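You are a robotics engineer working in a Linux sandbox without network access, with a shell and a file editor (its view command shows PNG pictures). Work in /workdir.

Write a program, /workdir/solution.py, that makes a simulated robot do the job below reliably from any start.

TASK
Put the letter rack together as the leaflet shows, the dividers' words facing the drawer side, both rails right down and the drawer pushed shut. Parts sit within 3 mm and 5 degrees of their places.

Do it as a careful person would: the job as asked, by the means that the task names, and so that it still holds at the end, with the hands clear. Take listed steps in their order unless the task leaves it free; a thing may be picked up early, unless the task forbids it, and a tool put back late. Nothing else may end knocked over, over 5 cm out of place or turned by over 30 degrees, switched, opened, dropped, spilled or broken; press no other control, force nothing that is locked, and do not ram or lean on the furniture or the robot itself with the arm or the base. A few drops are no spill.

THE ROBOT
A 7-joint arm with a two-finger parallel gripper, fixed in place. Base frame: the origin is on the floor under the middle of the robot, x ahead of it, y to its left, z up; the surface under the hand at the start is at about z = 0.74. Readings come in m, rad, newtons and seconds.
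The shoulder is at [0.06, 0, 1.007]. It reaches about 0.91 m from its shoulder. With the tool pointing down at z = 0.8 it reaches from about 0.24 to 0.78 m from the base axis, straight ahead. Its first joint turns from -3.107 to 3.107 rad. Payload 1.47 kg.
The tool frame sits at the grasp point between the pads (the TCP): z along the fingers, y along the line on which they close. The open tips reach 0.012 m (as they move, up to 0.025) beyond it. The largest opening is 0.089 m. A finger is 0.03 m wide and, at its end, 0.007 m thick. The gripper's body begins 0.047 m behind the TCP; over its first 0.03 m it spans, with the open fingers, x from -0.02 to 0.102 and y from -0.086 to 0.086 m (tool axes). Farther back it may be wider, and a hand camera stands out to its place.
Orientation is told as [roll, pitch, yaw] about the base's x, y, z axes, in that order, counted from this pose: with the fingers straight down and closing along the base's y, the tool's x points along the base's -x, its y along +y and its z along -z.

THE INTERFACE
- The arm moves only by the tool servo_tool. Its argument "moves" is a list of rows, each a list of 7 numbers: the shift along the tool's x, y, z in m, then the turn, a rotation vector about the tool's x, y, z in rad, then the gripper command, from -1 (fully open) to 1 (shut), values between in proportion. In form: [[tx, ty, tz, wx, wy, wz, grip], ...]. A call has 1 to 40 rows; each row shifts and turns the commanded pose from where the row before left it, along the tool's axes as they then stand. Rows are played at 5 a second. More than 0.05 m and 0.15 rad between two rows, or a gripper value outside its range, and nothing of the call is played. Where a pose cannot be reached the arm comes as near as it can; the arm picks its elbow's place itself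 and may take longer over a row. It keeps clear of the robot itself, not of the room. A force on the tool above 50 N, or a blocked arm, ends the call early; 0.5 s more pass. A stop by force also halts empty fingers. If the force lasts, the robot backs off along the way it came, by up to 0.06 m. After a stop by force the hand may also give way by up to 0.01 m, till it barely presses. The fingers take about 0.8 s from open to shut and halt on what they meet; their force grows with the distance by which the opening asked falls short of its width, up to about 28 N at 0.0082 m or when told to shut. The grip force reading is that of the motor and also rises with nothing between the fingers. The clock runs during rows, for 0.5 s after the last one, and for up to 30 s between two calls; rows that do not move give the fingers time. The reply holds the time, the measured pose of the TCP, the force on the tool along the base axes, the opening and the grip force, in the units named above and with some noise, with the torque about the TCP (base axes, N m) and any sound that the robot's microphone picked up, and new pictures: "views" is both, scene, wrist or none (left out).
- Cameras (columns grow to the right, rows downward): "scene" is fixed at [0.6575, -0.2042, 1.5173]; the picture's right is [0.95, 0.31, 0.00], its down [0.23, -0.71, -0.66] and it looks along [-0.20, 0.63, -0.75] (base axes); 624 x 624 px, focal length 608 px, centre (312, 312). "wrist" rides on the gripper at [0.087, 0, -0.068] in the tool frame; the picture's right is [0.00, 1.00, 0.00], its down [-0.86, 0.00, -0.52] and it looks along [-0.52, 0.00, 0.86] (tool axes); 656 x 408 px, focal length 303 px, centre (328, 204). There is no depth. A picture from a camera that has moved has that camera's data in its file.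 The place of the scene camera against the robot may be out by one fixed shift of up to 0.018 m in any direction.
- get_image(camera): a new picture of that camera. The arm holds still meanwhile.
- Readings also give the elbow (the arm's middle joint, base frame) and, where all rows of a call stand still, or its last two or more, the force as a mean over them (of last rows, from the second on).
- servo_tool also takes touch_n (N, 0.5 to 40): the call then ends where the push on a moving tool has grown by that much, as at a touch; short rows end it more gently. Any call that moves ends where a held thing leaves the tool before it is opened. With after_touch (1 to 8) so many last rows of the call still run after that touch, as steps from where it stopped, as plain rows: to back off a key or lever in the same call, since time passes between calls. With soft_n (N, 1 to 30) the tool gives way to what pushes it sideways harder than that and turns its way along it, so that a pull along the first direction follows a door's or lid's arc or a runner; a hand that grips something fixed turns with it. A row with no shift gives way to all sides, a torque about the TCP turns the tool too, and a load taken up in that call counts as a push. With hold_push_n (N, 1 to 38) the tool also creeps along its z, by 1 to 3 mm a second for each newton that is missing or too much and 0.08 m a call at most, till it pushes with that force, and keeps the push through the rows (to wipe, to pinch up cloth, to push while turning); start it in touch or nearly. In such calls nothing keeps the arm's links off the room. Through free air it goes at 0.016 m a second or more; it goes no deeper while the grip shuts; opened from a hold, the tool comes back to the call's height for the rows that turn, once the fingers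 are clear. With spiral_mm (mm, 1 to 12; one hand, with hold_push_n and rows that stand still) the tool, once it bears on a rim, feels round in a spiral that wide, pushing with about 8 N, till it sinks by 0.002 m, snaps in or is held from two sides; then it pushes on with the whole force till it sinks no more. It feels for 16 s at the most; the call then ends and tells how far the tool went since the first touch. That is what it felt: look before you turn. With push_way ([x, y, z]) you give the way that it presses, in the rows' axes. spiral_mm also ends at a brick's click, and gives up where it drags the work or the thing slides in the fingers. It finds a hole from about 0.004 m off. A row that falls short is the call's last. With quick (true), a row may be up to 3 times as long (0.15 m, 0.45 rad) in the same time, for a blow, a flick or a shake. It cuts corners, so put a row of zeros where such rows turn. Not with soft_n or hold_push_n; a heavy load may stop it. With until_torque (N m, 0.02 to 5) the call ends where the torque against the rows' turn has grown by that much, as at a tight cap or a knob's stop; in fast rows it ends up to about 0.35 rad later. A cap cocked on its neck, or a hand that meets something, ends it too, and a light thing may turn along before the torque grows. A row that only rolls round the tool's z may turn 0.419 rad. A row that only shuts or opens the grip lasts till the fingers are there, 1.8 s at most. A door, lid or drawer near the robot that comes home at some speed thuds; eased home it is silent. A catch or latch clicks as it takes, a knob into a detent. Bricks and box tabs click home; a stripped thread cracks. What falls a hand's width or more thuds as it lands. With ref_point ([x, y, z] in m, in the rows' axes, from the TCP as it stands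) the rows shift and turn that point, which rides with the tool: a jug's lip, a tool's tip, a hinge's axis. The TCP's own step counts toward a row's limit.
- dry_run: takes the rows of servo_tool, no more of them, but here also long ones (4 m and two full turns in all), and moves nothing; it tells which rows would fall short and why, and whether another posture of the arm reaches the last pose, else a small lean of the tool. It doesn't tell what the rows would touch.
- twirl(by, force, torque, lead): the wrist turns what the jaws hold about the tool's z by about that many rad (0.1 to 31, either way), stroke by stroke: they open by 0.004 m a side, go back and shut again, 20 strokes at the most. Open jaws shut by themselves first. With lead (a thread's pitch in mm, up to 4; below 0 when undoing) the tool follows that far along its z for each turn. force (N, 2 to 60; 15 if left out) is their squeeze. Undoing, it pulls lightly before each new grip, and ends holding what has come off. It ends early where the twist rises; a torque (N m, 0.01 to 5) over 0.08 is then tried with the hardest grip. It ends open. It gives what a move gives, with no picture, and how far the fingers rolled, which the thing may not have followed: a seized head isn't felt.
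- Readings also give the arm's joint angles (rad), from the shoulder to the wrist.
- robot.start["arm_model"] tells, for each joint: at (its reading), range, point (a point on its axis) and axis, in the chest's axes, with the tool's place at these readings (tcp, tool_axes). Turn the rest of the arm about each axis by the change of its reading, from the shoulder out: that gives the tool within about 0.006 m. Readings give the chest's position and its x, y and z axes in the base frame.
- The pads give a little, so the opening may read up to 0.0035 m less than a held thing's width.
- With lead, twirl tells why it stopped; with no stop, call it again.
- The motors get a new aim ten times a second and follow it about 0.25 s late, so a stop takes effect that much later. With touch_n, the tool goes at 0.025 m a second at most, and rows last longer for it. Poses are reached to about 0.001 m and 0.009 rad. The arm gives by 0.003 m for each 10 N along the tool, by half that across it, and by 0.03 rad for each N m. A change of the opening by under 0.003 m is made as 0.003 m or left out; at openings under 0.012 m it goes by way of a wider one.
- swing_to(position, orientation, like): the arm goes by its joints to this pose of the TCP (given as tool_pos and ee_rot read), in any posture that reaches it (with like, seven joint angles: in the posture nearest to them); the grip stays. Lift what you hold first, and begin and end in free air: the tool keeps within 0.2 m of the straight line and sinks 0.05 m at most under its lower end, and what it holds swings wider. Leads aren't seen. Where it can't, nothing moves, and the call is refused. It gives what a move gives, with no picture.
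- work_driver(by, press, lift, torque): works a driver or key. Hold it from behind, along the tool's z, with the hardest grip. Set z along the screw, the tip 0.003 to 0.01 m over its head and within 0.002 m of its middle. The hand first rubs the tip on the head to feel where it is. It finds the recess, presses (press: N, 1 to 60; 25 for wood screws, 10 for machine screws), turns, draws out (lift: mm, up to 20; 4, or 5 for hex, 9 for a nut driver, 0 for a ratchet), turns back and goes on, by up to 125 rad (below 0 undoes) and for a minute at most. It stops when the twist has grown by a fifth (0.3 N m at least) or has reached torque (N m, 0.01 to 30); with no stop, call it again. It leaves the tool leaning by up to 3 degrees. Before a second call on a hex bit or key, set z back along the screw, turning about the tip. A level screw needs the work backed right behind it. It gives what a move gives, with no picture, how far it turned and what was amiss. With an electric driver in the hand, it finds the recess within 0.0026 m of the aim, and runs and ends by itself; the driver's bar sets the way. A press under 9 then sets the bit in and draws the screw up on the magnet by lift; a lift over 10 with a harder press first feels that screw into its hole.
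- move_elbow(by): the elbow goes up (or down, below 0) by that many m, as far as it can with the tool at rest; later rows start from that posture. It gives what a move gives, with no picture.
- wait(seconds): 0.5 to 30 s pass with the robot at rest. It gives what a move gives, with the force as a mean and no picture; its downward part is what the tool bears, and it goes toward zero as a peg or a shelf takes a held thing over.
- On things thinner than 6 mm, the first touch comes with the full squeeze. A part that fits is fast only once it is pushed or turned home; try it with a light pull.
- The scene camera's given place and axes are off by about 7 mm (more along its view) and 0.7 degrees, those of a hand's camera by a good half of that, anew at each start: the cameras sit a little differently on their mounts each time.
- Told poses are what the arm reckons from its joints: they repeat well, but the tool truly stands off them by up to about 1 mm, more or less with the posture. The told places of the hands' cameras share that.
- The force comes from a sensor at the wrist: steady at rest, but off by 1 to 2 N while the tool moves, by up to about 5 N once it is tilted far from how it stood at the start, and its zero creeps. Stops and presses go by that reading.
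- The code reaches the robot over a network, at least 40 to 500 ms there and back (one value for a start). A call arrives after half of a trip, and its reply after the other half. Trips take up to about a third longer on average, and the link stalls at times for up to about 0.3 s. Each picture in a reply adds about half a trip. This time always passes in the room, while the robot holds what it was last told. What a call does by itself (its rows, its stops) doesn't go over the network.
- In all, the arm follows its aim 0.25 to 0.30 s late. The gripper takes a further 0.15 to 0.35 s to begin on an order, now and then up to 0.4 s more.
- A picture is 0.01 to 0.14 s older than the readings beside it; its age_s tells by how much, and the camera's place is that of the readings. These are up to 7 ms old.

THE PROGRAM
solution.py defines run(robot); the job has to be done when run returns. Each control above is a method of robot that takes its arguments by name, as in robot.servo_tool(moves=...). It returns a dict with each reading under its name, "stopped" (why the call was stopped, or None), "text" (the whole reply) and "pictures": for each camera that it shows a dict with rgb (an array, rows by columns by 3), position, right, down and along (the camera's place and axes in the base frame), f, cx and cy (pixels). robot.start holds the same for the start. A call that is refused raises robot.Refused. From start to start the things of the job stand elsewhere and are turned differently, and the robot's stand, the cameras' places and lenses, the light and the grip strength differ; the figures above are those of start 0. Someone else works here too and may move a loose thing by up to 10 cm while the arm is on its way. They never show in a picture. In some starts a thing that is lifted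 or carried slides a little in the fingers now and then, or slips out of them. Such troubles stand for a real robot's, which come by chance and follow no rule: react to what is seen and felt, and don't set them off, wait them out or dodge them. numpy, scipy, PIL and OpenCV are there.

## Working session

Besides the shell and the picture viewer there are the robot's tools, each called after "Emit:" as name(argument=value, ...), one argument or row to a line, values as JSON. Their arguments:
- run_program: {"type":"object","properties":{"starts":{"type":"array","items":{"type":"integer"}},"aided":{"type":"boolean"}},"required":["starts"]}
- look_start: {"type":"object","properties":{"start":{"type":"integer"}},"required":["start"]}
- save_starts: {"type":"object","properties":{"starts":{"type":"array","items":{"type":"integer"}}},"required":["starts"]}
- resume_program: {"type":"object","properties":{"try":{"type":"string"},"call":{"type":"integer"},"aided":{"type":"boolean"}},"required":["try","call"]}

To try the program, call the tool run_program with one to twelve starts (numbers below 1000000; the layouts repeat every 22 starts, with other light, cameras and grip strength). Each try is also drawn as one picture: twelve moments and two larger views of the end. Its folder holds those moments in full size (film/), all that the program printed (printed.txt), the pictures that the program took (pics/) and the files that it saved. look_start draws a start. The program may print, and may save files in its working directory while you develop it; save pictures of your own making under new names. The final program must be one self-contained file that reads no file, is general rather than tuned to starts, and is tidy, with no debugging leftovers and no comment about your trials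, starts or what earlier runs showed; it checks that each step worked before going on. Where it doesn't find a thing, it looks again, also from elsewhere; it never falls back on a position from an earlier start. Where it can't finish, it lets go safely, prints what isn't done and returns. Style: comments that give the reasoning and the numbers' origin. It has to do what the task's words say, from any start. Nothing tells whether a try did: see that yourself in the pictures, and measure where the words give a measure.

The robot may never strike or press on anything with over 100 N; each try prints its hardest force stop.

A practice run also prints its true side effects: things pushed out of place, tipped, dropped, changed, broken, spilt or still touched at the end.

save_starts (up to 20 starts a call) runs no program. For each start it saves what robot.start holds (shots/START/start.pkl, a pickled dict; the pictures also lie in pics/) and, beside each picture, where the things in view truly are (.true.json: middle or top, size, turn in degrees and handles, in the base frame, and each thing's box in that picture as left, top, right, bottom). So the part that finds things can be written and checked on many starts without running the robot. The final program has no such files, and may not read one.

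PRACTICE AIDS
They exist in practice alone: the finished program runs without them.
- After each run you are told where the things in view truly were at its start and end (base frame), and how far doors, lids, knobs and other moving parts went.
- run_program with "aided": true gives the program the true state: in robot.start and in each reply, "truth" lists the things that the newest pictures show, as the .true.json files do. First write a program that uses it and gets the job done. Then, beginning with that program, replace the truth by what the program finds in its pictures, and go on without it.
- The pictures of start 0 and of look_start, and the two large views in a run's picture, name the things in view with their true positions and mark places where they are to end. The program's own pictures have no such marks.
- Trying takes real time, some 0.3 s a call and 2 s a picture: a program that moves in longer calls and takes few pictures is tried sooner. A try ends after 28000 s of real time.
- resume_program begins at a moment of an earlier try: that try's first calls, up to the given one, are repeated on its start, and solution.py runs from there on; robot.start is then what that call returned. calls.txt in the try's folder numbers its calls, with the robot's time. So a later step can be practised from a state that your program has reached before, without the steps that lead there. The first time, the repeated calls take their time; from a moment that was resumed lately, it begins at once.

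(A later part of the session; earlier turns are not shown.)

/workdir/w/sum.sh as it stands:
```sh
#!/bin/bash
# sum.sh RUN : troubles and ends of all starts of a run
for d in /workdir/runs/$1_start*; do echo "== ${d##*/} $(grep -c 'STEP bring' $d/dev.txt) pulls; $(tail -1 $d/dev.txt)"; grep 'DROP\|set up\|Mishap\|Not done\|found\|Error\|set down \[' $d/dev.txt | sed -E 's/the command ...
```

```bash
cd /workdir; w/sum.sh 047
```

```text
== 047_start23 0 pulls; 246 real 850 cpu 186 sim 730 unfinished
 33 DROP first rail
 46 found first rail  22.56 119.91
 88 Mishap: the hand could not get at the first rail
101 found first rail  3.95 90.84
112 Mishap: the hand could not get at the first rail
124 found first rail  4.50 92.42
...
246 Not done: not seen in place: blue divider, green divider, yellow divider, red divider, first rail, second rail, draw
== 047_start26 0 pulls; 259 real 593 cpu 55 sim 579 FINISHED
 33 DROP first rail
 46 found first rail  25.94 115.25
 57 set up: stage 0 width 50 [ 0. -13. 31.62] [ 0.18 0.65 0.77 -0. 0. 0.45]
 73 set down [ 0.49 1.57 0.16 -0.12 -0. 0.11] [ 0.14 -0.22 0.96]
 90 set up: stage 1 width 40 [-6.28 14.87 12.96] [ 0.28 0.67 0.77 0.26 -0.73 0.34]
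107 set down [-0.77 0.14 -0.55 -0.32 -0.07 -0.22] [-0.16 -0.1 0.82]
121 set up: stage 0 width 6 [-18.33 0. 38.50] [ 0.21 0.44 0.82 0.68 -0.27 -1.96]
138 set down [-0.36 0.41 6.79 -0. -0.34 -0.08] [0.01 0.26 0.32]
166 DROP recovered first rail
171 set down [ 1.34 0.44 1.21 -0.17 -0.13 0.20] [-0.45 -0.36 0.66]
202 DROP second rail
215 found second rail  18.57 0.22
237 DROP recovered second rail
242 set down [ 1.48 0.39 1.35 0.11 0.03 -0.20] [-0.54 0.39 0.83]
== 047_start28 0 pulls; 467 real 1057 cpu 118 sim 1199 FINISHED
 33 DROP first rail
 46 found first rail  6.56 82.88
 57 set up: stage 0 width 50 [ 0. -13. 31.62] [ 0.22 0.65 0.77 -0. -0. 0.28]
 73 set down [-0.05 -0.40 -0.26 0.02 -0.11 -0.11] [ 0.05 -0.07 -0.03]
 90 set up: stage 1 width 40 [-6.28 21.96 23.12] [ 0.30 0.69 0.77 0.16 -0.77 0.21]
107 set down [-0.75 0.04 0.16 -0.09 -0.08 -0.24] [-0.25 -0.17 0.62]
131 found first rail  3.12 89.59
131 set up: stage 1 width 40 [ 6.28 -24.99 20. ] [ 0.40 0.47 0.76 0.08 -0.78 0.12]
144 Mishap: the fingers missed the first rail
157 found first rail  4.21 91.42
168 set up: stage 1 width 40 [-1.41 25.00 19.18 ] [ 0.37 0.40 0.76 0.07 -0.58 0.12]
185 set down [-1.01 0.51 -0.13 -0.01 0.06 0.00] [-0.04 -0.08 0.75]
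199 set up: stage 0 width 6 [-18.33 0. 38.50] [ 0.34 0.40 0.82 0.72 0.12 -1.41 ]
216 set down [ 1.03 0.80 1.04 0.15 -0.30 0.14] [-0.55 -0.42 2.61]
238 Mishap: the first rail is not where it was
251 found first rail  0.37 0.24
273 DROP recovered first rail
278 set down [ 0.71 -0.10 0.92 0.11 0.06 -0.21] [0.17 0.12 0.12]
309 DROP second rail
322 found second rail  8.71 65.94
333 set up: stage 1 width 40 [-6.28 15.90 26.68] [ 0.38 0.68 0.77 0.13 -0.77 0.17]
346 Mishap: stopped (stopped in row 13: the held thing left the tool; 
358 found second rail  15.92 93.17
369 set up: stage 1 width 40 [ 6.28 24.45 19.34] [ 0.24 0.62 0.77 0.16 -0.68 0.23]
386 set down [ 1.07 0.76 -0.52 0.05 -0.06 0.06] [-0.03 -0.33 0.86]
400 set up: stage 0 width 6 [54.33 0. 49.50] [-0.11 0.54 0.86 -0.19 -0.70 -0.26]
416 set down [-0.48 0.89 1.53 0.15 0.05 0.15] [-0.32 0.17 0.9 ]
445 DROP recovered second rail
450 set down [ 0.70 -0.20 0.80 -0. 0.07 0.20] [0. 0.16 0.22]
== 047_start30 0 pulls; 340 real 883 cpu 93 sim 896 FINISHED
 33 DROP first rail
 46 found first rail  14.09 7.06
 68 DROP recovered first rail
 73 set down [-0.88 -0.53 0.87 0.17 -0.10 0.20] [-0.07 -0.08 0.4 ]
104 DROP second rail
117 found second rail  9.16 65.25
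128 set up: stage 0 width 3 [23.5 12. 36.48] [ 0.19 0.70 0.78 -0. 0. 0.54]
144 set down [0.19 0.63 0.28 0.26 0. 0.11] [0.08 0.12 0.56]
161 set up: stage 1 width 40 [-6.28 16.21 26.56] [ 0.28 0.68 0.77 0.31 -0.72 0.40]
178 set down [-1.52 0.38 0.17 0.00 -0.07 -0.14] [-0.27 -0.2 0.56]
202 found second rail  3.32 87.91
202 set up: stage 1 width 40 [ 1.41 24.92 20.90] [ 0.65 0.34 0.76 0.29 0.55 -0.48]
219 set down [ 2.64 0.33 -0.37 0.01 -0.19 0.08] [-0.2 -0.1 1.26]
243 found second rail  3.94 91.56
243 set up: stage 1 width 40 [-6.28 24.44 19.33] [ 0.68 0.44 0.76 -0.25 -0.74 -0.33]
260 set down [-1.54 -0.31 0.68 -0.21 -0.06 -0.01] [-0.1 -0.16 1. ]
274 set up: stage 0 width 6 [-18.33 0. 38.50] [ 0.73 0.43 0.82 0.64 0.35 -1.06]
290 set down [ 0.49 0.88 2.82 0.19 -0.19 -0.04] [-0.35 0.15 0.87]
318 DROP recovered second rail
323 set down [ 0.18 0.35 1.79 0. 0.08 -0.08] [-0.47 -0.28 2.29]
== 047_start31 0 pulls; 1513 STEP fetch first rail t 4390.3
 19 set up: stage 0 width 6 [ 0. 0. 49.67] [-0.42 0.66 0.79 -0.00 -0.00 0.53]
 32 Mishap: stopped (stopped in row 4: the held thing left the tool; 
 44 found second rail  25.64 114.65
 62 Mishap: the hand could not get at the first rail
 75 found first rail  22.65 110.62
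 96 found second rail  6.38 0.85
106 found drawer  5.90 0.45
116 found pen cup  7.50 0.28
126 found fittings tray  0.15 0.02
126 set up: stage 0 width 50 [ 0. -13. 31.62] [-0.5 0.59 0.77 0. 0. 0.86]
142 set down [ 0.37 0.32 0.04 -0.06 0.11 -0.11] [ 0.18 -0.18 0.6 ]
159 set up: stage 0 width 48 [ 0. 0. 67.91] [-0.35 0.69 0.81 0. -0. 0. ]
175 set down [ 0.27 -0.59 1.13 -0.11 0.12 -0.02] [-0.11 -0.04 1.1 ]
192 set up: stage 0 width 6 [ 0. 0. 49.67] [-0.27 0.54 0.79 -0.00 -0.00 0.62 ]
205 Mishap: stopped (stopped in row 27: the held thing left the tool; 
217 found second rail  3.92 92.01
228 set up: stage 0 width 50 [ 0. -13. 31.62] [-0.77 0.50 0.77 0.00 0.00 0.59]
244 set down [ 0.46 0.67 0.37 -0.00 -0. 0.11] [ 0.42 -0.09 0.12]
261 set up: stage 0 width 50 [ 0. -13. 31.62] [-0.77 0.50 0.77 0. 0. 0.24]
277 set down [-0.43 1.03 0.63 0.01 -0. -0.05] [ 0.28 -0.46 0.45]
294 set up: stage 0 width 50 [ 0. -13. 31.62] [-0.77 0.50 0.77 0. 0. 0.24]
310 set down [0.45 0.31 1.05 0.04 0.11 0.11] [0.31 0.15 0.04]
327 set up: stage 0 width 50 [ 0. -13. 31.62] [-0.77 0.50 0.77 0.00 -0. 0.24]
343 set down [ 0.84 0.84 0.87 0.20 -0. -0.11] [-0.43 -0.14 0.71]
360 set up: stage 0 width 50 [ 0. -13. 31.62] [-0.77 0.50 0.77 0.00 -0.00 0.24]
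376 set down [ 0.82 0.39 0.42 0.09 -0.22 -0.11] [-0.24 -0.52 0.83]
393 set up: stage 0 width 50 [ 0. -13. 31.62] [-0.77 0.50 0.77 -0.00 -0. 0.24]
409 set down [ 0.51 0.24 0.2 0.07 -0.11 -0.11] [ 0.22 -0.35 0.87]
426 set up: stage 0 width 50 [ 0. -13. 31.62] [-0.77 0.50 0.77 -0.00 -0.00 0.24]
442 set down [-0.36 0.09 0.47 0.11 -0.11 -0.17] [-0.21 0.67 1.16]
459 set up: stage 0 width 50 [ 0. -13. 31.62] [-0.77 0.50 0.77 -0.00 -0.00 0.24]
475 set down [-0.75 1.03 0.40 0.12 0. 0. ] [0.05 0.18 0.75]
492 set up: stage 0 width 50 [ 0. -13. 31.62] [-0.76 0.50 0.77 0.00 -0.00 0.24]
508 set down [ 0.05 -0.15 0.77 0.14 0.11 -0.11] [ 0.22 -0.08 1.09]
525 set up: stage 0 width 50 [ 0. -13. 31.62] [-0.77 0.5 0.77 0.00 0.00 0.24]
541 set down [ 0.68 1.16 2.70 0.30 -0.00 -0.22] [ 0.07 -0.01 0.2 ]
558 set up: stage 0 width 50 [ 0. -13. 31.62] [-0.77 0.50 0.77 -0.00 0.00 0.24]
566 Mishap: the drawer is not where it was
580 found drawer  -0.03 0.18
591 set up: stage 0 width 50 [ 0. -13. 31.62] [-0.60 0.44 0.77 -0. 0. -0.07]
607 set down [-0.11 1.66 0.39 0.11 -0.17 0.11] [ 0.2 -0.03 0.65]
624 set up: stage 1 width 40 [ 1.41 -25.67 20. ] [ 0.31 0.39 0.77 0.20 -0.57 0.36]
641 set down [ 1.03 0.36 -0.24 -0.12 0.04 0.00] [0.1 0.18 0.04]
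655 set up: stage 0 width 6 [18.33 -0. 38.50] [ 0.34 0.41 0.82 0.44 0.59 -0.72]
671 set down [-0.56 -0.08 1.65 -0.07 0.19 -0.00] [-0.41 0.02 0.31]
688 set up: stage 0 width 6 [ 0. 0. 49.67] [ 0.41 0.41 0.79 0.01 -0.00 -0.41]
704 set down [-0.46 -0.02 0.89 -0. -0.13 -0.02] [-0.57 -0.09 1.05]
721 set up: stage 0 width 6 [ 0. 0. 49.67] [ 0.43 0.40 0.79 0.01 0.00 -0.08]
737 set down [-0.40 0.40 1.03 0.11 0.07 -0.08] [-1.37 -0.38 3.33]
754 set up: stage 0 width 6 [ 0. 0. 49.67] [ 0.42 0.40 0.79 0.01 -0.00 -0.08]
770 set down [-0.38 0.04 1.06 -0. -0.00 -0.08] [-0.05 -0.46 1.07]
787 set up: stage 0 width 6 [ 0. 0. 49.67] [ 0.43 0.40 0.79 0.01 -0.00 -0.08]
803 set down [-0.22 -0.12 1.15 0. 0.01 -0.08] [-0.09 -0.24 0.16]
820 set up: stage 0 width 6 [ 0. 0. 49.67] [ 0.43 0.40 0.79 0.01 -0.00 -0.08]
836 set down [-0.11 0.02 1.22 0.11 -0.08 0.08] [ 0.18 -0.07 0.29]
853 set up: stage 0 width 6 [ 0. 0. 49.67] [ 0.43 0.40 0.79 0.01 0. -0.07]
869 set down [ 0.13 0.16 0.75 0.22 0.02 -0.19] [-0.09 -0.22 0.63]
886 set up: stage 0 width 6 [ 0. 0. 49.67] [ 0.42 0.40 0.79 0.01 -0.00 -0.08]
902 set down [-0.23 -0.31 0.79 0.17 -0.14 0.03 ] [-0.23 -0.01 0.57]
919 set up: stage 0 width 6 [ 0. 0. 49.67] [ 0.43 0.40 0.79 0.01 0.00 -0.08]
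935 set down [-0.51 0.06 0.79 0.11 -0.07 0.20] [-0.35 -0.15 2.63]
952 set up: stage 0 width 6 [ 0. 0. 49.67] [ 0.43 0.40 0.79 0.01 0. -0.07]
968 set down [-1.08 0.01 1.52 0.28 -0.02 -0.02] [-0.37 0.34 0.15]
985 set up: stage 0 width 6 [ 0. 0. 49.67] [ 0.43 0.41 0.79 0.01 -0.00 -0.07]
1001 set down [-0.66 0.14 1.11 0.28 0.15 -0.08] [-0.44 0.04 0.74]
1018 set up: stage 0 width 6 [ 0. 0. 49.67] [ 0.43 0.40 0.79 0.01 -0.00 -0.08]
1034 set down [-0.30 0.07 0.77 -0. 0.11 0.08] [ 0.19 -0.04 0.42]
1051 set up: stage 0 width 6 [ 0. 0. 49.67] [ 0.43 0.40 0.79 0.01 -0.00 -0.07]
1067 set down [-0.75 -1.18 1.17 -0.22 0.06 0.08] [-0.06 0.06 0.8 ]
1084 set up: stage 0 width 6 [ 0. 0. 49.67] [ 0.43 0.40 0.79 0.01 -0.00 -0.08]
1100 set down [-0.27 -0.50 1.22 -0. -0.01 -0.31] [-0.71 0.19 0.82]
1117 set up: stage 0 width 6 [ 0. 0. 49.67] [ 0.43 0.40 0.79 0.01 -0.00 -0.08]
1133 set down [-1.19 -0.13 1.16 0.00 0.33 -0.19] [-0.37 0.15 0.32]
1150 set up: stage 0 width 6 [ 0. 0. 49.67] [ 0.43 0.40 0.79 0.01 -0. -0.08]
1166 set down [-0.62 0.07 1.21 -0.11 0.06 0.03 ] [-0.08 -0.27 0.65]
1183 set up: stage 0 width 6 [ 0. 0. 49.67] [ 0.43 0.40 0.79 0.01 -0.00 -0.08]
1199 set down [-1.12 0.50 1.00 0.05 0.21 -0.08] [-0.23 -0.21 0.73]
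1216 set up: stage 0 width 6 [ 0. 0. 49.67] [ 0.43 0.40 0.79 0.00 -0.00 -0.08]
1232 set down [-0.62 -0.48 1.18 -0.22 0.04 0.03] [0.05 0.27 0.16]
1249 set up: stage 0 width 6 [ 0. 0. 49.67] [ 0.43 0.40 0.79 0.01 -0.00 -0.08]
1265 set down [-1.20 0.33 0.71 0. 0.14 -0.08] [0.7 0.19 0.5 ]
1282 set up: stage 0 width 6 [ 0. 0. 49.67] [ 0.42 0.40 0.79 0.01 -0.00 -0.08]
1298 set down [-0.26 -0.30 1.02 -0. 0.03 0.08] [-0.26 0.43 0.73]
1315 set up: stage 0 width 6 [ 0. 0. 49.67] [ 0.43 0.40 0.79 0.01 -0.00 -0.08]
1331 set down [-0.07 0.12 0.82 0.05 0.05 0.08] [-0.33 0.06 0.18]
1348 set up: stage 0 width 6 [ 0. 0. 49.67] [ 0.43 0.40 0.79 0.01 -0.00 -0.08]
1364 set down [-0.04 0.00 1.06 -0.11 0.06 0.03 ] [-0.16 -0.08 0.06]
1381 set up: stage 0 width 6 [ 0. 0. 49.67] [ 0.43 0.40 0.79 0.01 -0.00 -0.08]
1397 set down [-0.71 -0.27 1.76 0.28 -0.05 0.08] [-0.62 -0.18 1.5 ]
1414 set up: stage 0 width 6 [ 0. 0. 49.67] [ 0.43 0.40 0.79 0.01 0. -0.07]
1430 set down [-0.82 -0.33 1.19 0.22 0.10 -0.02] [-0.5 -0.07 0.07]
1447 set up: stage 0 width 6 [ 0. 0. 49.67] [ 0.43 0.40 0.79 0.01 -0.00 -0.08]
1463 set down [-0.69 -0.61 1.10 -0.22 -0.01 -0.19] [-0.12 0.31 0.11]
1480 set up: stage 0 width 6 [ 0. 0. 49.67] [ 0.43 0.40 0.79 0.01 -0.00 -0.08]
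1496 set down [-1.22 0.27 0.95 0.22 0.11 -0.08] [-0.01 0. 1.26]
== 047_start32 0 pulls; 423 real 1110 cpu 220 sim 1052 unfinished
 33 DROP first rail
 46 found first rail  10.05 91.80
 57 set up: stage 0 width 50 [ 0. -13. 31.62] [ 0.16 0.71 0.77 -0. -0. 0.80]
 73 set down [-0.56 -0.09 0.60 0.02 0.05 -0.11] [ 0.04 -0.12 0.27]
 90 set up: stage 1 width 40 [ 6.28 -24.99 20. ] [ 0.26 0.71 0.77 0.50 -0.59 0.71]
107 set down [ 0.39 -0.48 0.38 -0.03 -0.08 -0.24] [ 0.04 -0.23 0.46]
121 set up: stage 0 width 6 [18.33 -0. 38.50] [ 0.18 0.46 0.82 0.69 0.23 -1.22]
138 set down [ 0.86 -0.03 2.11 -0.27 -0.02 0.09] [-0.08 -0.15 0.87]
166 DROP recovered first rail
171 set down [-0.41 0.06 1.41 0.11 -0.02 0.20] [0.21 0.04 0.18]
202 DROP second rail
215 found second rail  23.96 122.07
304 Mishap: the hand could not get at the second rail
317 found second rail  4.07 91.23
328 Mishap: the hand could not get at the second rail
340 found second rail  4.55 93.10
...
423 Not done: not seen in place: blue divider, green divider, yellow divider, red divider, first rail, second rail, draw
== 047_start33 0 pulls; 446 real 1036 cpu 112 sim 1145 FINISHED
 33 DROP first rail
 46 found first rail  9.09 64.36
 57 set up: stage 0 width 6 [ 0. 0. 49.67] [-0.34 0.65 0.79 -0.07 -0.02 0.27]
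 73 set down [-0.91 0.16 1.34 -0. 0.01 0.02] [-0.06 0.08 0.27]
 90 set up: stage 1 width 40 [ 6.28 15.53 26.81] [-0.37 0.66 0.77 0.24 -0.74 0.31 ]
107 set down [ 0.79 0.33 -0.11 0.05 -0.14 -0.09] [-0.29 0.05 0.36]
131 found first rail  12.04 94.87
131 set up: stage 1 width 40 [ 6.28 23.20 18.01 ] [-0.67 0.56 0.77 0.43 -0.76 0.51]
148 set down [ 0.70 0.52 0.13 0.21 0.27 -0.07] [ 0.15 -0.03 0.83]
172 found first rail  2.18 88.38
172 set up: stage 1 width 40 [ -6.28 -24.42 20.68] [-0.91 0.47 0.76 0.68 -0.38 1.06]
189 set down [-0.71 -0.59 0.30 0.13 0.02 0.07] [0.22 0.08 0.53]
203 set up: stage 0 width 6 [17.66 0. 49.50] [-0.80 0.49 0.79 -0.43 -0.59 -0.62]
219 set down [-0.07 -0.40 0.47 0.07 -0.20 0.07 ] [0.04 0.61 0.36]
248 DROP recovered first rail
253 set down [-0.50 -0.65 1.25 -0.11 0.04 -0.19] [0.32 0.28 0.89]
284 DROP second rail
297 found second rail  3.14 90.26
308 set up: stage 1 width 40 [ 6.28 -24.99 20. ] [-0.57 0.45 0.76 0.21 -0.73 0.27]
325 set down [-0.17 -0.37 -0.24 -0.29 -0.06 0.02] [-0.21 0.27 0.98]
349 found second rail  2.31 89.97
349 set up: stage 1 width 40 [ -1.41 -25.67 20. ] [-0.54 0.38 0.76 -0.01 0.60 0.02]
366 set down [-2.73 -0.05 0.25 0.04 -0.05 -0.12 ] [0.42 0.29 0.28]
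380 set up: stage 0 width 6 [17.66 0. 49.50] [-0.60 0.38 0.78 0.6 -0.42 0.95]
396 set down [ 0.42 0.09 0.8 0.07 -0.14 -0.00] [0.02 0.14 0.56]
424 DROP recovered second rail
429 set down [-0.24 -0.27 1.34 0. -0.16 0.02] [-0.4 0.08 0.57]
== 047_start34 0 pulls; 308 real 970 cpu 236 sim 838 FINISHED
 33 DROP first rail
 46 found first rail  13.76 6.22
 68 DROP recovered first rail
 73 set down [ 1.02 0.02 1.57 -0.11 -0.26 0.20] [0.05 0.09 0.3 ]
104 DROP second rail
117 found second rail  21.13 102.25
135 Mishap: the hand could not get at the second rail
148 found second rail  18.49 94.99
166 Mishap: the hand could not get at the second rail
179 found second rail  20.07 99.30
201 found drawer  6.23 0.68
211 found fittings tray  0.23 0.03
211 set up: stage 1 width 40 [-60.28 21.14 16.22] [ 0.30 0.54 0.78 0.13 -0.69 0.19]
228 set down [-0.68 0.32 0.28 0.10 0.11 0.04 ] [-0.06 -0.26 0.69]
242 set up: stage 0 width 6 [-18.33 0. 38.50] [ 0.60 0.43 0.82 0.73 -0.06 -1.64]
258 set down [0.25 0.23 2.05 0.07 0.03 0.05] [-0.15 0.04 0.71]
286 DROP recovered second rail
291 set down [ 0.54 -0.08 0.97 -0.11 0.07 0.08] [0.09 0.25 0.09]
```

```bash
cd /workdir && ls w src && wc -l src/*.py && cat build.py
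```

```text
src:
a_geom.py
b_shapes.py
c_vision.py
d_arm.py
e_kit.py
f_bench.py
g_setup.py
h_handling.py
i_job.py
z_dev.py

w:
_all.py
a.png
a.txt
all.txt
b.png
b.txt
brown.pkl
c.png
cal4.pkl
calls.py
cases.txt
ck.py
ctx.py
data.py
drill.py
drill_drop.py
drill_onend.py
drill_two.py
e1.py
e2.py
e3.py
e4.py
e5.py
ed.py
ends.pkl
exp1.py
exp_head.py
floor.py
k1.py
lib.py
m0.png
m1.py
m12.png
m18.png
m2.py
m3.py
m4.py
m6.png
meas.py
mont.py
o.png
o1.png
o1.txt
o2.png
o2.txt
pulls.py
q.py
reach_all.pkl
showfit.py
state.py
sum.sh
t1.py
t10.py
t11.py
t12.py
t13.py
t14.py
t15.py
t16.py
t17.py
t18.py
t19.py
t2.py
t20.py
t21.py
t22.py
t23.py
t24.py
t25.py
t26.py
t27.py
t28.py
t3.py
t4.py
t40.py
t41.py
t42.py
t43.py
t44.py
t45.py
t46.py
t47.py
t48.py
t49.py
t5.py
t50.py
t51.py
t52.py
t53.py
t54.py
t55.py
t56.py
t57.py
t6.py
t7.py
t8.py
t9.py
th.py
tools.py
v.py
var.txt
   117 src/a_geom.py
   251 src/b_shapes.py
   410 src/c_vision.py
   157 src/d_arm.py
   120 src/e_kit.py
   437 src/f_bench.py
   174 src/g_setup.py
   401 src/h_handling.py
   319 src/i_job.py
    62 src/z_dev.py
  2448 total
import glob,sys
final='final' in sys.argv
pat='[a-y]' if final else '[a-z]'
src=''.join(open(f).read() for f in sorted(glob.glob(f'/workdir/src/{pat}_*.py')))
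if final: src=''.join(l for l in src.splitlines(True) if not l.rstrip().endswith('#D'))
open('/workdir/solution.py','w').write(src)
compile(src,'solution.py','exec')
```

```bash
cd /workdir && cat src/i_job.py
```

```text
# ----------------------------------------------------------------------------
# The leaflet's steps 2 to 8.
# ----------------------------------------------------------------------------

MOST_STEPS = 150                              # the job takes about 25 if nothing goes wrong
MOST_MISHAPS = 8                              # with any one part


class Job(Handling):
    def __init__(self, robot):
        super().__init__(robot)
        self.tray_shift = np.zeros(3)         # how far the hand has slid the dividers' tray
        self.finished = False

    def fetch(self, part):
        """Take a part for putting it in; if no grasp suits as it stands, set it up first."""
        unread = part in self.dividers and part not in self.read
        if unread:
            self.face_robot(part)
        self.square_cup()
        hold = self.choose(part, part.at) if tilt(part.at) < 15 * DEG else None
        if hold is None:
            return self.set_up(part)
        print(f"  room {self.most / MM:.1f}", self.arm.to_polar(part.at @ hold.pose)) #D
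        views = self.inspect(part, hold)
        if unread and not self.read_words(part, views[0]) or part is self.cup and not self.tell_ends(views):
            return
        self.take(part, hold)
        self.fetched = True
        self.lift(part)

    # -- dividers -------------------------------------------------------------

    def read_words(self, divider, view):
        """Find the face with the words, which run just under the top. If that is not the
        -y face, turn the divider's pose round and tell that it was wrong."""
        side = np.sign(carry(inverse(divider.at), self.eyes.camera(view)[:3, 3])[1])
        top = divider.shape.skin[:, 2].max() / MM
        band = np.stack(np.meshgrid(np.arange(-28, 29), 3 * side, top - np.arange(8, 22)), -1)[0]
        points = carry(divider.at, band * MM)
        seen = self.eyes.in_sight(view, points.reshape(-1, 3), self.things)
        if seen.mean() < 0.5:
            raise Trouble(f"the face of the {divider.name} is hidden")
        # Letters change within 3 mm along the line; a shadow or a gleam hardly does.
        grey = np.log(sample(view.rgb, self.eyes.project(view, points)[0])[..., 1])
        ripple = np.abs(grey - ndimage.median_filter(grey, (9, 1))).ravel()[seen]
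        print(f"  words {np.percentile(ripple, 90):.3f} seen {seen.mean():.2f} side {side}") #D
        as_thought = (np.percentile(ripple, 90) > 0.06) == (side < 0)
        if not as_thought:
            divider.at = divider.at @ turn(z=np.pi)
        self.read.add(divider)
        return as_thought

    def shift_tray(self, way):
        """Slide the dividers' tray by the nearest divider in it."""
        arm = self.arm
        handle = min(self.waiting, key=lambda divider: arm.bearing(divider.at[:3, 3])[1])
        holds = [hold._replace(pose=shift(z=-6 * MM) @ hold.pose) for hold in handle.grasps]
        hold = max(holds, key=lambda each: (self.room_to_take(handle, handle.at, each),
                                            -abs(arm.to_polar(handle.at @ each.pose)[5])))
        self.inspect(handle, hold)
        self.take(handle, hold)
        start = arm.aim
        arm.nudge(way, pace=4 * MM)
        print("  tray shifted", way / MM, arm.stopped, arm.force, arm.reply["wrist_torque"], arm.opening) #D
        self.let_go(handle)
        gone = (arm.aim - start)[:3, 3] * [1, 1, 0]
        self.tray_shift += gone
        for thing in (self.trays[0], *self.waiting):
            if thing is not handle:
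                thing.at = shift(*gone) @ thing.at
        self.withdraw()
        spin = arm.to_polar(arm.aim)[5]
        views = [self.look_at(carry(self.trays[0].at, 0.05 * UP), 0.32, each, 0.3) for each in (spin, 0)]
        for divider in self.waiting:
            if self.measure(divider, views, UPRIGHT, 0.72) < 0.58:
                self.lose(divider)

    def put_divider(self, divider):
        arm, slot = self.arm, divider.seats[0]

        def corner_at(depth, short=5, slant=5 * DEG):
            """One corner of the tab goes in first, short of the slot's end."""
            return slot @ shift((40 - short) * MM, 0, (TAB - depth) * MM) @ turn(y=slant) @ shift(-40 * MM)

        self.line_up(divider, corner_at(-3), (40, 0, 0), [1])
        self.ease_in(divider, -UP, 5.5 * MM, [(0, y, 0) for y in (2, -2, 3.5, -3.5, 5, -5)])
        # The other corner meets the base when this one is 7 mm in, whether the divider has slid or not.
        arm.feel(shift(z=-10 * MM) @ arm.aim, force=3, pace=1 * MM)
        print("  down", self.off(divider, corner_at(7)), bool(arm.stopped), arm.force - arm.free_force) #D
        arm.nudge(2.5 * MM * UP)
        # With the low corner against the slot's end, the other one is sure to clear its own.
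        lengthwise = self.base.at[:3, 0]
        if arm.feel(shift(*12 * MM * lengthwise) @ arm.aim, force=3, pace=1 * MM):
            raise Trouble(f"the {divider.name} is not in its slot")
        print("  at the end", self.off(divider, corner_at(4.5, 0)), bool(arm.stopped), arm.force - arm.free_force) #D
        felt = shift(*1.5 * MM * lengthwise) @ arm.aim @ inverse(self.hand_for(divider, corner_at(4.5, 0)))
        path = [corner_at(4.5, 0), corner_at(5, 0, 0), slot @ shift(z=-3 * MM)]
        arm.feel(*[felt @ self.hand_for(divider, place) for place in path], force=13, pace=1.5 * MM)
        print("  in", self.off(divider, slot), felt[2, 3] / MM, bool(arm.stopped), arm.force - arm.free_force) #D
        # Caught on the slot's rim, it would stand 7 mm high.
        if self.off(divider, slot)[2] - felt[2, 3] / MM > 3.5 or not self.grips():
            raise Trouble(f"the {divider.name} does not go down")
        self.let_go(divider)
        self.withdraw()
        self.check(divider, [self.look()])

    # -- rails ----------------------------------------------------------------

    def put_rail(self, rail):
        arm, seat = self.arm, self.seat_for(rail)
        self.line_up(rail, shift(z=33 * MM) @ seat, (0, 0, 0), [0, 1])
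        # At 28 mm over its seat it enters the dividers' notches, at 14 mm they enter its
        # own. Those are chamfered, so a firmer push centres it.
        self.ease_in(rail, -UP, 10 * MM, [(x, 0, 0) for x in (2, -2, 3.5, -3.5, 5, -5)])
        left = self.off(rail, rail.short @ seat)[2] * MM
        self.ease_in(rail, -UP, left, [(0, y, 0) for y in (2, -2, 4, -4, 6, -6)], force=7)
        print("  in", self.off(rail, rail.short @ seat), arm.stopped, arm.force - arm.free_force) #D
        self.let_go(rail)
        arm.nudge(25 * MM * UP, pace=8 * MM)
        # It mostly drops by itself; the shut fingers press it right down.
        arm.open_to(0)
        above = arm.aim
        arm.feel(shift(z=-24 * MM) @ above, force=12, pace=1.5 * MM)
        high = carry(inverse(self.base.at @ seat) @ arm.tool, hand_shape(0).skin)[:, 2].min() - RAIL_TOP * MM
        print("  pressed", high / MM, bool(arm.stopped), arm.force - arm.free_force) #D
        arm.move(above, shift(z=50 * MM) @ above, pace=12 * MM)
        # A picture from above hardly shows the height, but the fingers have just felt it.
        if high > 3 * MM:
            rail.at = self.base.at @ shift(z=high) @ seat
            raise Trouble(f"the {rail.name} does not go right down")
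        self.check(rail, [self.look()])

    # -- drawer ---------------------------------------------------------------

    def drawer_in_mouth(self):
        x, y, z = self.off(self.drawer, DRAWER_SEAT)[:3]
        return abs(x) < 3 and -65 < y < 3 and abs(z) < 5

    def put_drawer(self, drawer):
        """Slide the drawer half way in; from there it has to be pushed."""
        arm = self.arm
        # Its back end starts 4 mm off the opening, in the middle of its 1 mm of play in height.
        self.line_up(drawer, DRAWER_SEAT @ shift(0, -84 * MM, 0.5 * MM), (0, DRAWER_BACK, 0), [0, 2])
        inward, lined = self.base.at[:3, 1], arm.aim
        try:
            self.ease_in(drawer, inward, 10 * MM,
                         [(0, 0, 1.5), (0, 0, -1.5), (2, 0, -1.5), (2, 0, 1.5), (-2, 0, 1.5), (-2, 0, -1.5)])
            print("  entered", self.off(drawer, DRAWER_SEAT), arm.force - arm.free_force) #D
            arm.nudge(30 * MM * inward, pace=2 * MM, soft_n=2, touch_n=8)
            arm.aim = arm.tool
            print("  in", self.off(drawer, DRAWER_SEAT), bool(arm.stopped), arm.force - arm.free_force) #D
            if self.off(drawer, DRAWER_SEAT)[1] < -58 or not self.grips():
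                raise Trouble("the drawer does not go in")
        except Trouble:
            # Lifted from here, it would pry up the base.
            arm.move(shift(*-4 * MM * inward) @ lined, pace=2 * MM)
            raise
        self.let_go(drawer)
        arm.nudge(45 * MM * UP, pace=10 * MM)

    def shut_drawer(self, drawer):
        """Push on the front plate with a fingertip on each side of the knob."""
        arm = self.arm
        inward, shut = self.base.at[:3, 1], self.base.at @ DRAWER_SEAT
        pushes = [grasp(0, DRAWER_FACE - 5 - 15, 13, 28, spin).pose for spin in (90, -90)]
        push = max(pushes, key=lambda T: (self.clearance([shut @ T], 28 * MM, drawer),
                                          -abs(arm.to_polar(shut @ T)[5] - arm.to_polar(arm.aim)[5])))
        arm.open_to(28 * MM)
        behind = shut @ shift(y=(self.off(drawer, DRAWER_SEAT)[1] - 8) * MM) @ push
        self.travel(shift(z=45 * MM) @ behind)
        if not arm.feel(behind):
            self.lose(drawer)
            raise Trouble("the fingers met something in front of the drawer")
        # The jolt of getting it going may end a push early. The base slides at about 10 N.
        home = shift(*4 * MM * inward) @ shut @ push
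        for force in (4, 5, 7):
            if (home - arm.tool)[:3, 3] @ inward > 5.5 * MM:
                arm.feel(home, force=force, pace=2 * MM)
        print("  shut", between(shut, arm.tool @ inverse(push)) / UNITS, bool(arm.stopped), arm.force - arm.free_force) #D
        back = shift(*-8 * MM * inward) @ arm.aim
        arm.move(back, shift(z=70 * MM) @ back, pace=10 * MM)
        self.check(drawer, [self.look_at_front()])

    def look_at_front(self):
        front = carry(self.base.at, np.array([MOUTH_X / 2, -BASE_Y, BASE_TOP]) * MM)
        return self.look_from(front, 0.28, -self.base.at[:3, 1])

    def find_drawer(self, drawer):
        """Most of the drawer may be hidden in the base, so that is tried first."""
        if size(drawer.last - (self.base.at @ DRAWER_SEAT)[:3, 3]) < 0.08:
            views = [self.look_at_front()]
            self.measure_base(views)
            drawer.at = self.base.at @ DRAWER_SEAT
            outs = [shift(y=-out * MM) for out in range(0, 66, 5)]
            if self.measure(drawer, views, SEATED / [4, 1, 4, 2, 4, 4], 0.75, outs) > 0.55:
                return
            drawer.at = None
        self.find(drawer)

    # -- pen cup --------------------------------------------------------------

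    def square_cup(self):
        """The cup is round, so its x is chosen: outward if it stands, upward if it lies."""
        at = self.cup.at
        toward = UP if size(at[:2, 2]) > TOPPLED else (at[:3, 3] - self.arm.shoulder) * [1, 1, 0]
        self.cup.at = at @ turn(z=np.angle(flat(toward @ at[:3, :3])))

    def put_cup(self, cup):
        arm, seat = self.arm, self.seat_for(cup)
        self.line_up(cup, shift(z=(RECESS_DEPTH + 4) * MM) @ seat, (0, 0, 0), [0, 1])
        self.ease_in(cup, -UP, 5.5 * MM, [(4, 0, 0), (0, 4, 0), (-4, 0, 0), (0, -4, 0)])
        arm.feel(shift(z=-10 * MM) @ arm.aim, force=4, pace=1 * MM)
        print("  in", self.off(cup, seat), bool(arm.stopped), arm.force - arm.free_force) #D
        if not self.grips():
            raise Trouble("the pen cup has left the fingers")
        self.let_go(cup)
        self.withdraw(70 * MM)
        self.check(cup, [self.look()])

    # -- the whole job --------------------------------------------------------

    def check_all(self):
        """A last look from two sides, which also leaves the hand high above the rack."""
        self.arm.open_to(FULL_OPENING)
        views = [self.look_at_front(), self.look_from(carry(self.base.at, 0.07 * UP), 0.32, self.base.at[:3, 0])]
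        for part in self.parts:
            self.check(part, views)
        self.finished = True

    def next_step(self):
        """The next thing to do, with its arguments. The parts go in in the leaflet's order."""
        lost = [thing for thing in self.things if thing.at is None and thing not in self.seats]
        part = self.next_part
        if self.floor is None:
            return self.find_all,
        if lost:
            if lost[0] is self.trays[0]:
                return self.place_tray,
            return self.find_drawer if lost[0] is self.drawer else self.find, lost[0]
        if self.unsure:
            return self.review,
        if part is None:
            return self.check_all,
        if part.held:
            put = (self.put_divider if part in self.dividers else self.put_rail if part in self.rails
                   else self.put_drawer if part is self.drawer else self.put_cup)
            return self.set_down if self.askew else put, part
        if self.in_place(part):
            return self.seats.update, {part: part.seats[0]}
        if part is self.drawer and self.drawer_in_mouth():
            return self.shut_drawer, part
        if part in self.dividers and any(rail in self.seats for rail in self.rails):
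            raise Trouble(f"the rails hold the {part.name} down")
        if self.cramped():
            return self.bring_base,
        if part in self.waiting:
            if self.arm.bearing(part.at[:3, 3])[1] > UPRIGHT_REACH + 2 * MM:
                way = self.tray_pull()
                # The first 6 mm only take up the play of the divider in its groove.
                return self.shift_tray, way * (1 + 6 * MM / size(way))
            # The tray has to end within 5 cm of where it stood.
            if size(self.tray_shift) > 35 * MM and self.dividers[1] in self.seats:
                return self.shift_tray, -self.tray_shift
        return self.fetch, part

    def back_off(self):
        """After a mishap: note what has left the hand, and draw back."""
        arm = self.arm
        arm.move(rest=3)
        self.askew = True
        if self.load and self.grips():
            arm.move(self.within_reach(shift(z=40 * MM) @ arm.aim), pace=5 * MM)
            return
        if self.load:
            self.lose(self.load)
        self.unsure = True
        if arm.opening > 2 * MM:
            arm.open_to(arm.opening + RELEASE)
        if self.lowest(arm.aim) < RACK_TOP:
            self.withdraw(40 * MM)

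    def work(self):
        mishaps = Counter()
        for _ in range(MOST_STEPS):
            try:
                action, *arguments = self.next_step()
                self.announce(action, arguments) #D
                action(*arguments)
            except (Trouble, self.arm.robot.Refused) as trouble:
                print("Mishap:", trouble)
                # A search that fails has already looked everywhere.
                mishaps[len(self.seats)] += 3 if "to be seen" in str(trouble) else 1
                self.back_off()
            if self.finished or mishaps[len(self.seats)] >= MOST_MISHAPS:
                return

    def give_up(self):
        """Put down what is held, take the hand clear, and tell what is missing."""
        part, self.fetched = self.load, False
        if part:
            try:
                self.set_down(part)
            except Trouble:
                self.arm.feel(shift(z=-self.lowest(self.arm.aim)) @ self.arm.aim, force=3)
                self.let_go(part)
                self.withdraw()
        self.rise()
        missing = [part.name for part in self.parts if part not in self.seats]
        print("Not done:", "not seen in place: " + ", ".join(missing) if missing else "the last check")


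def run(robot):
    job = Job(robot)
    job.work()
    if not job.finished:
        job.give_up()
```

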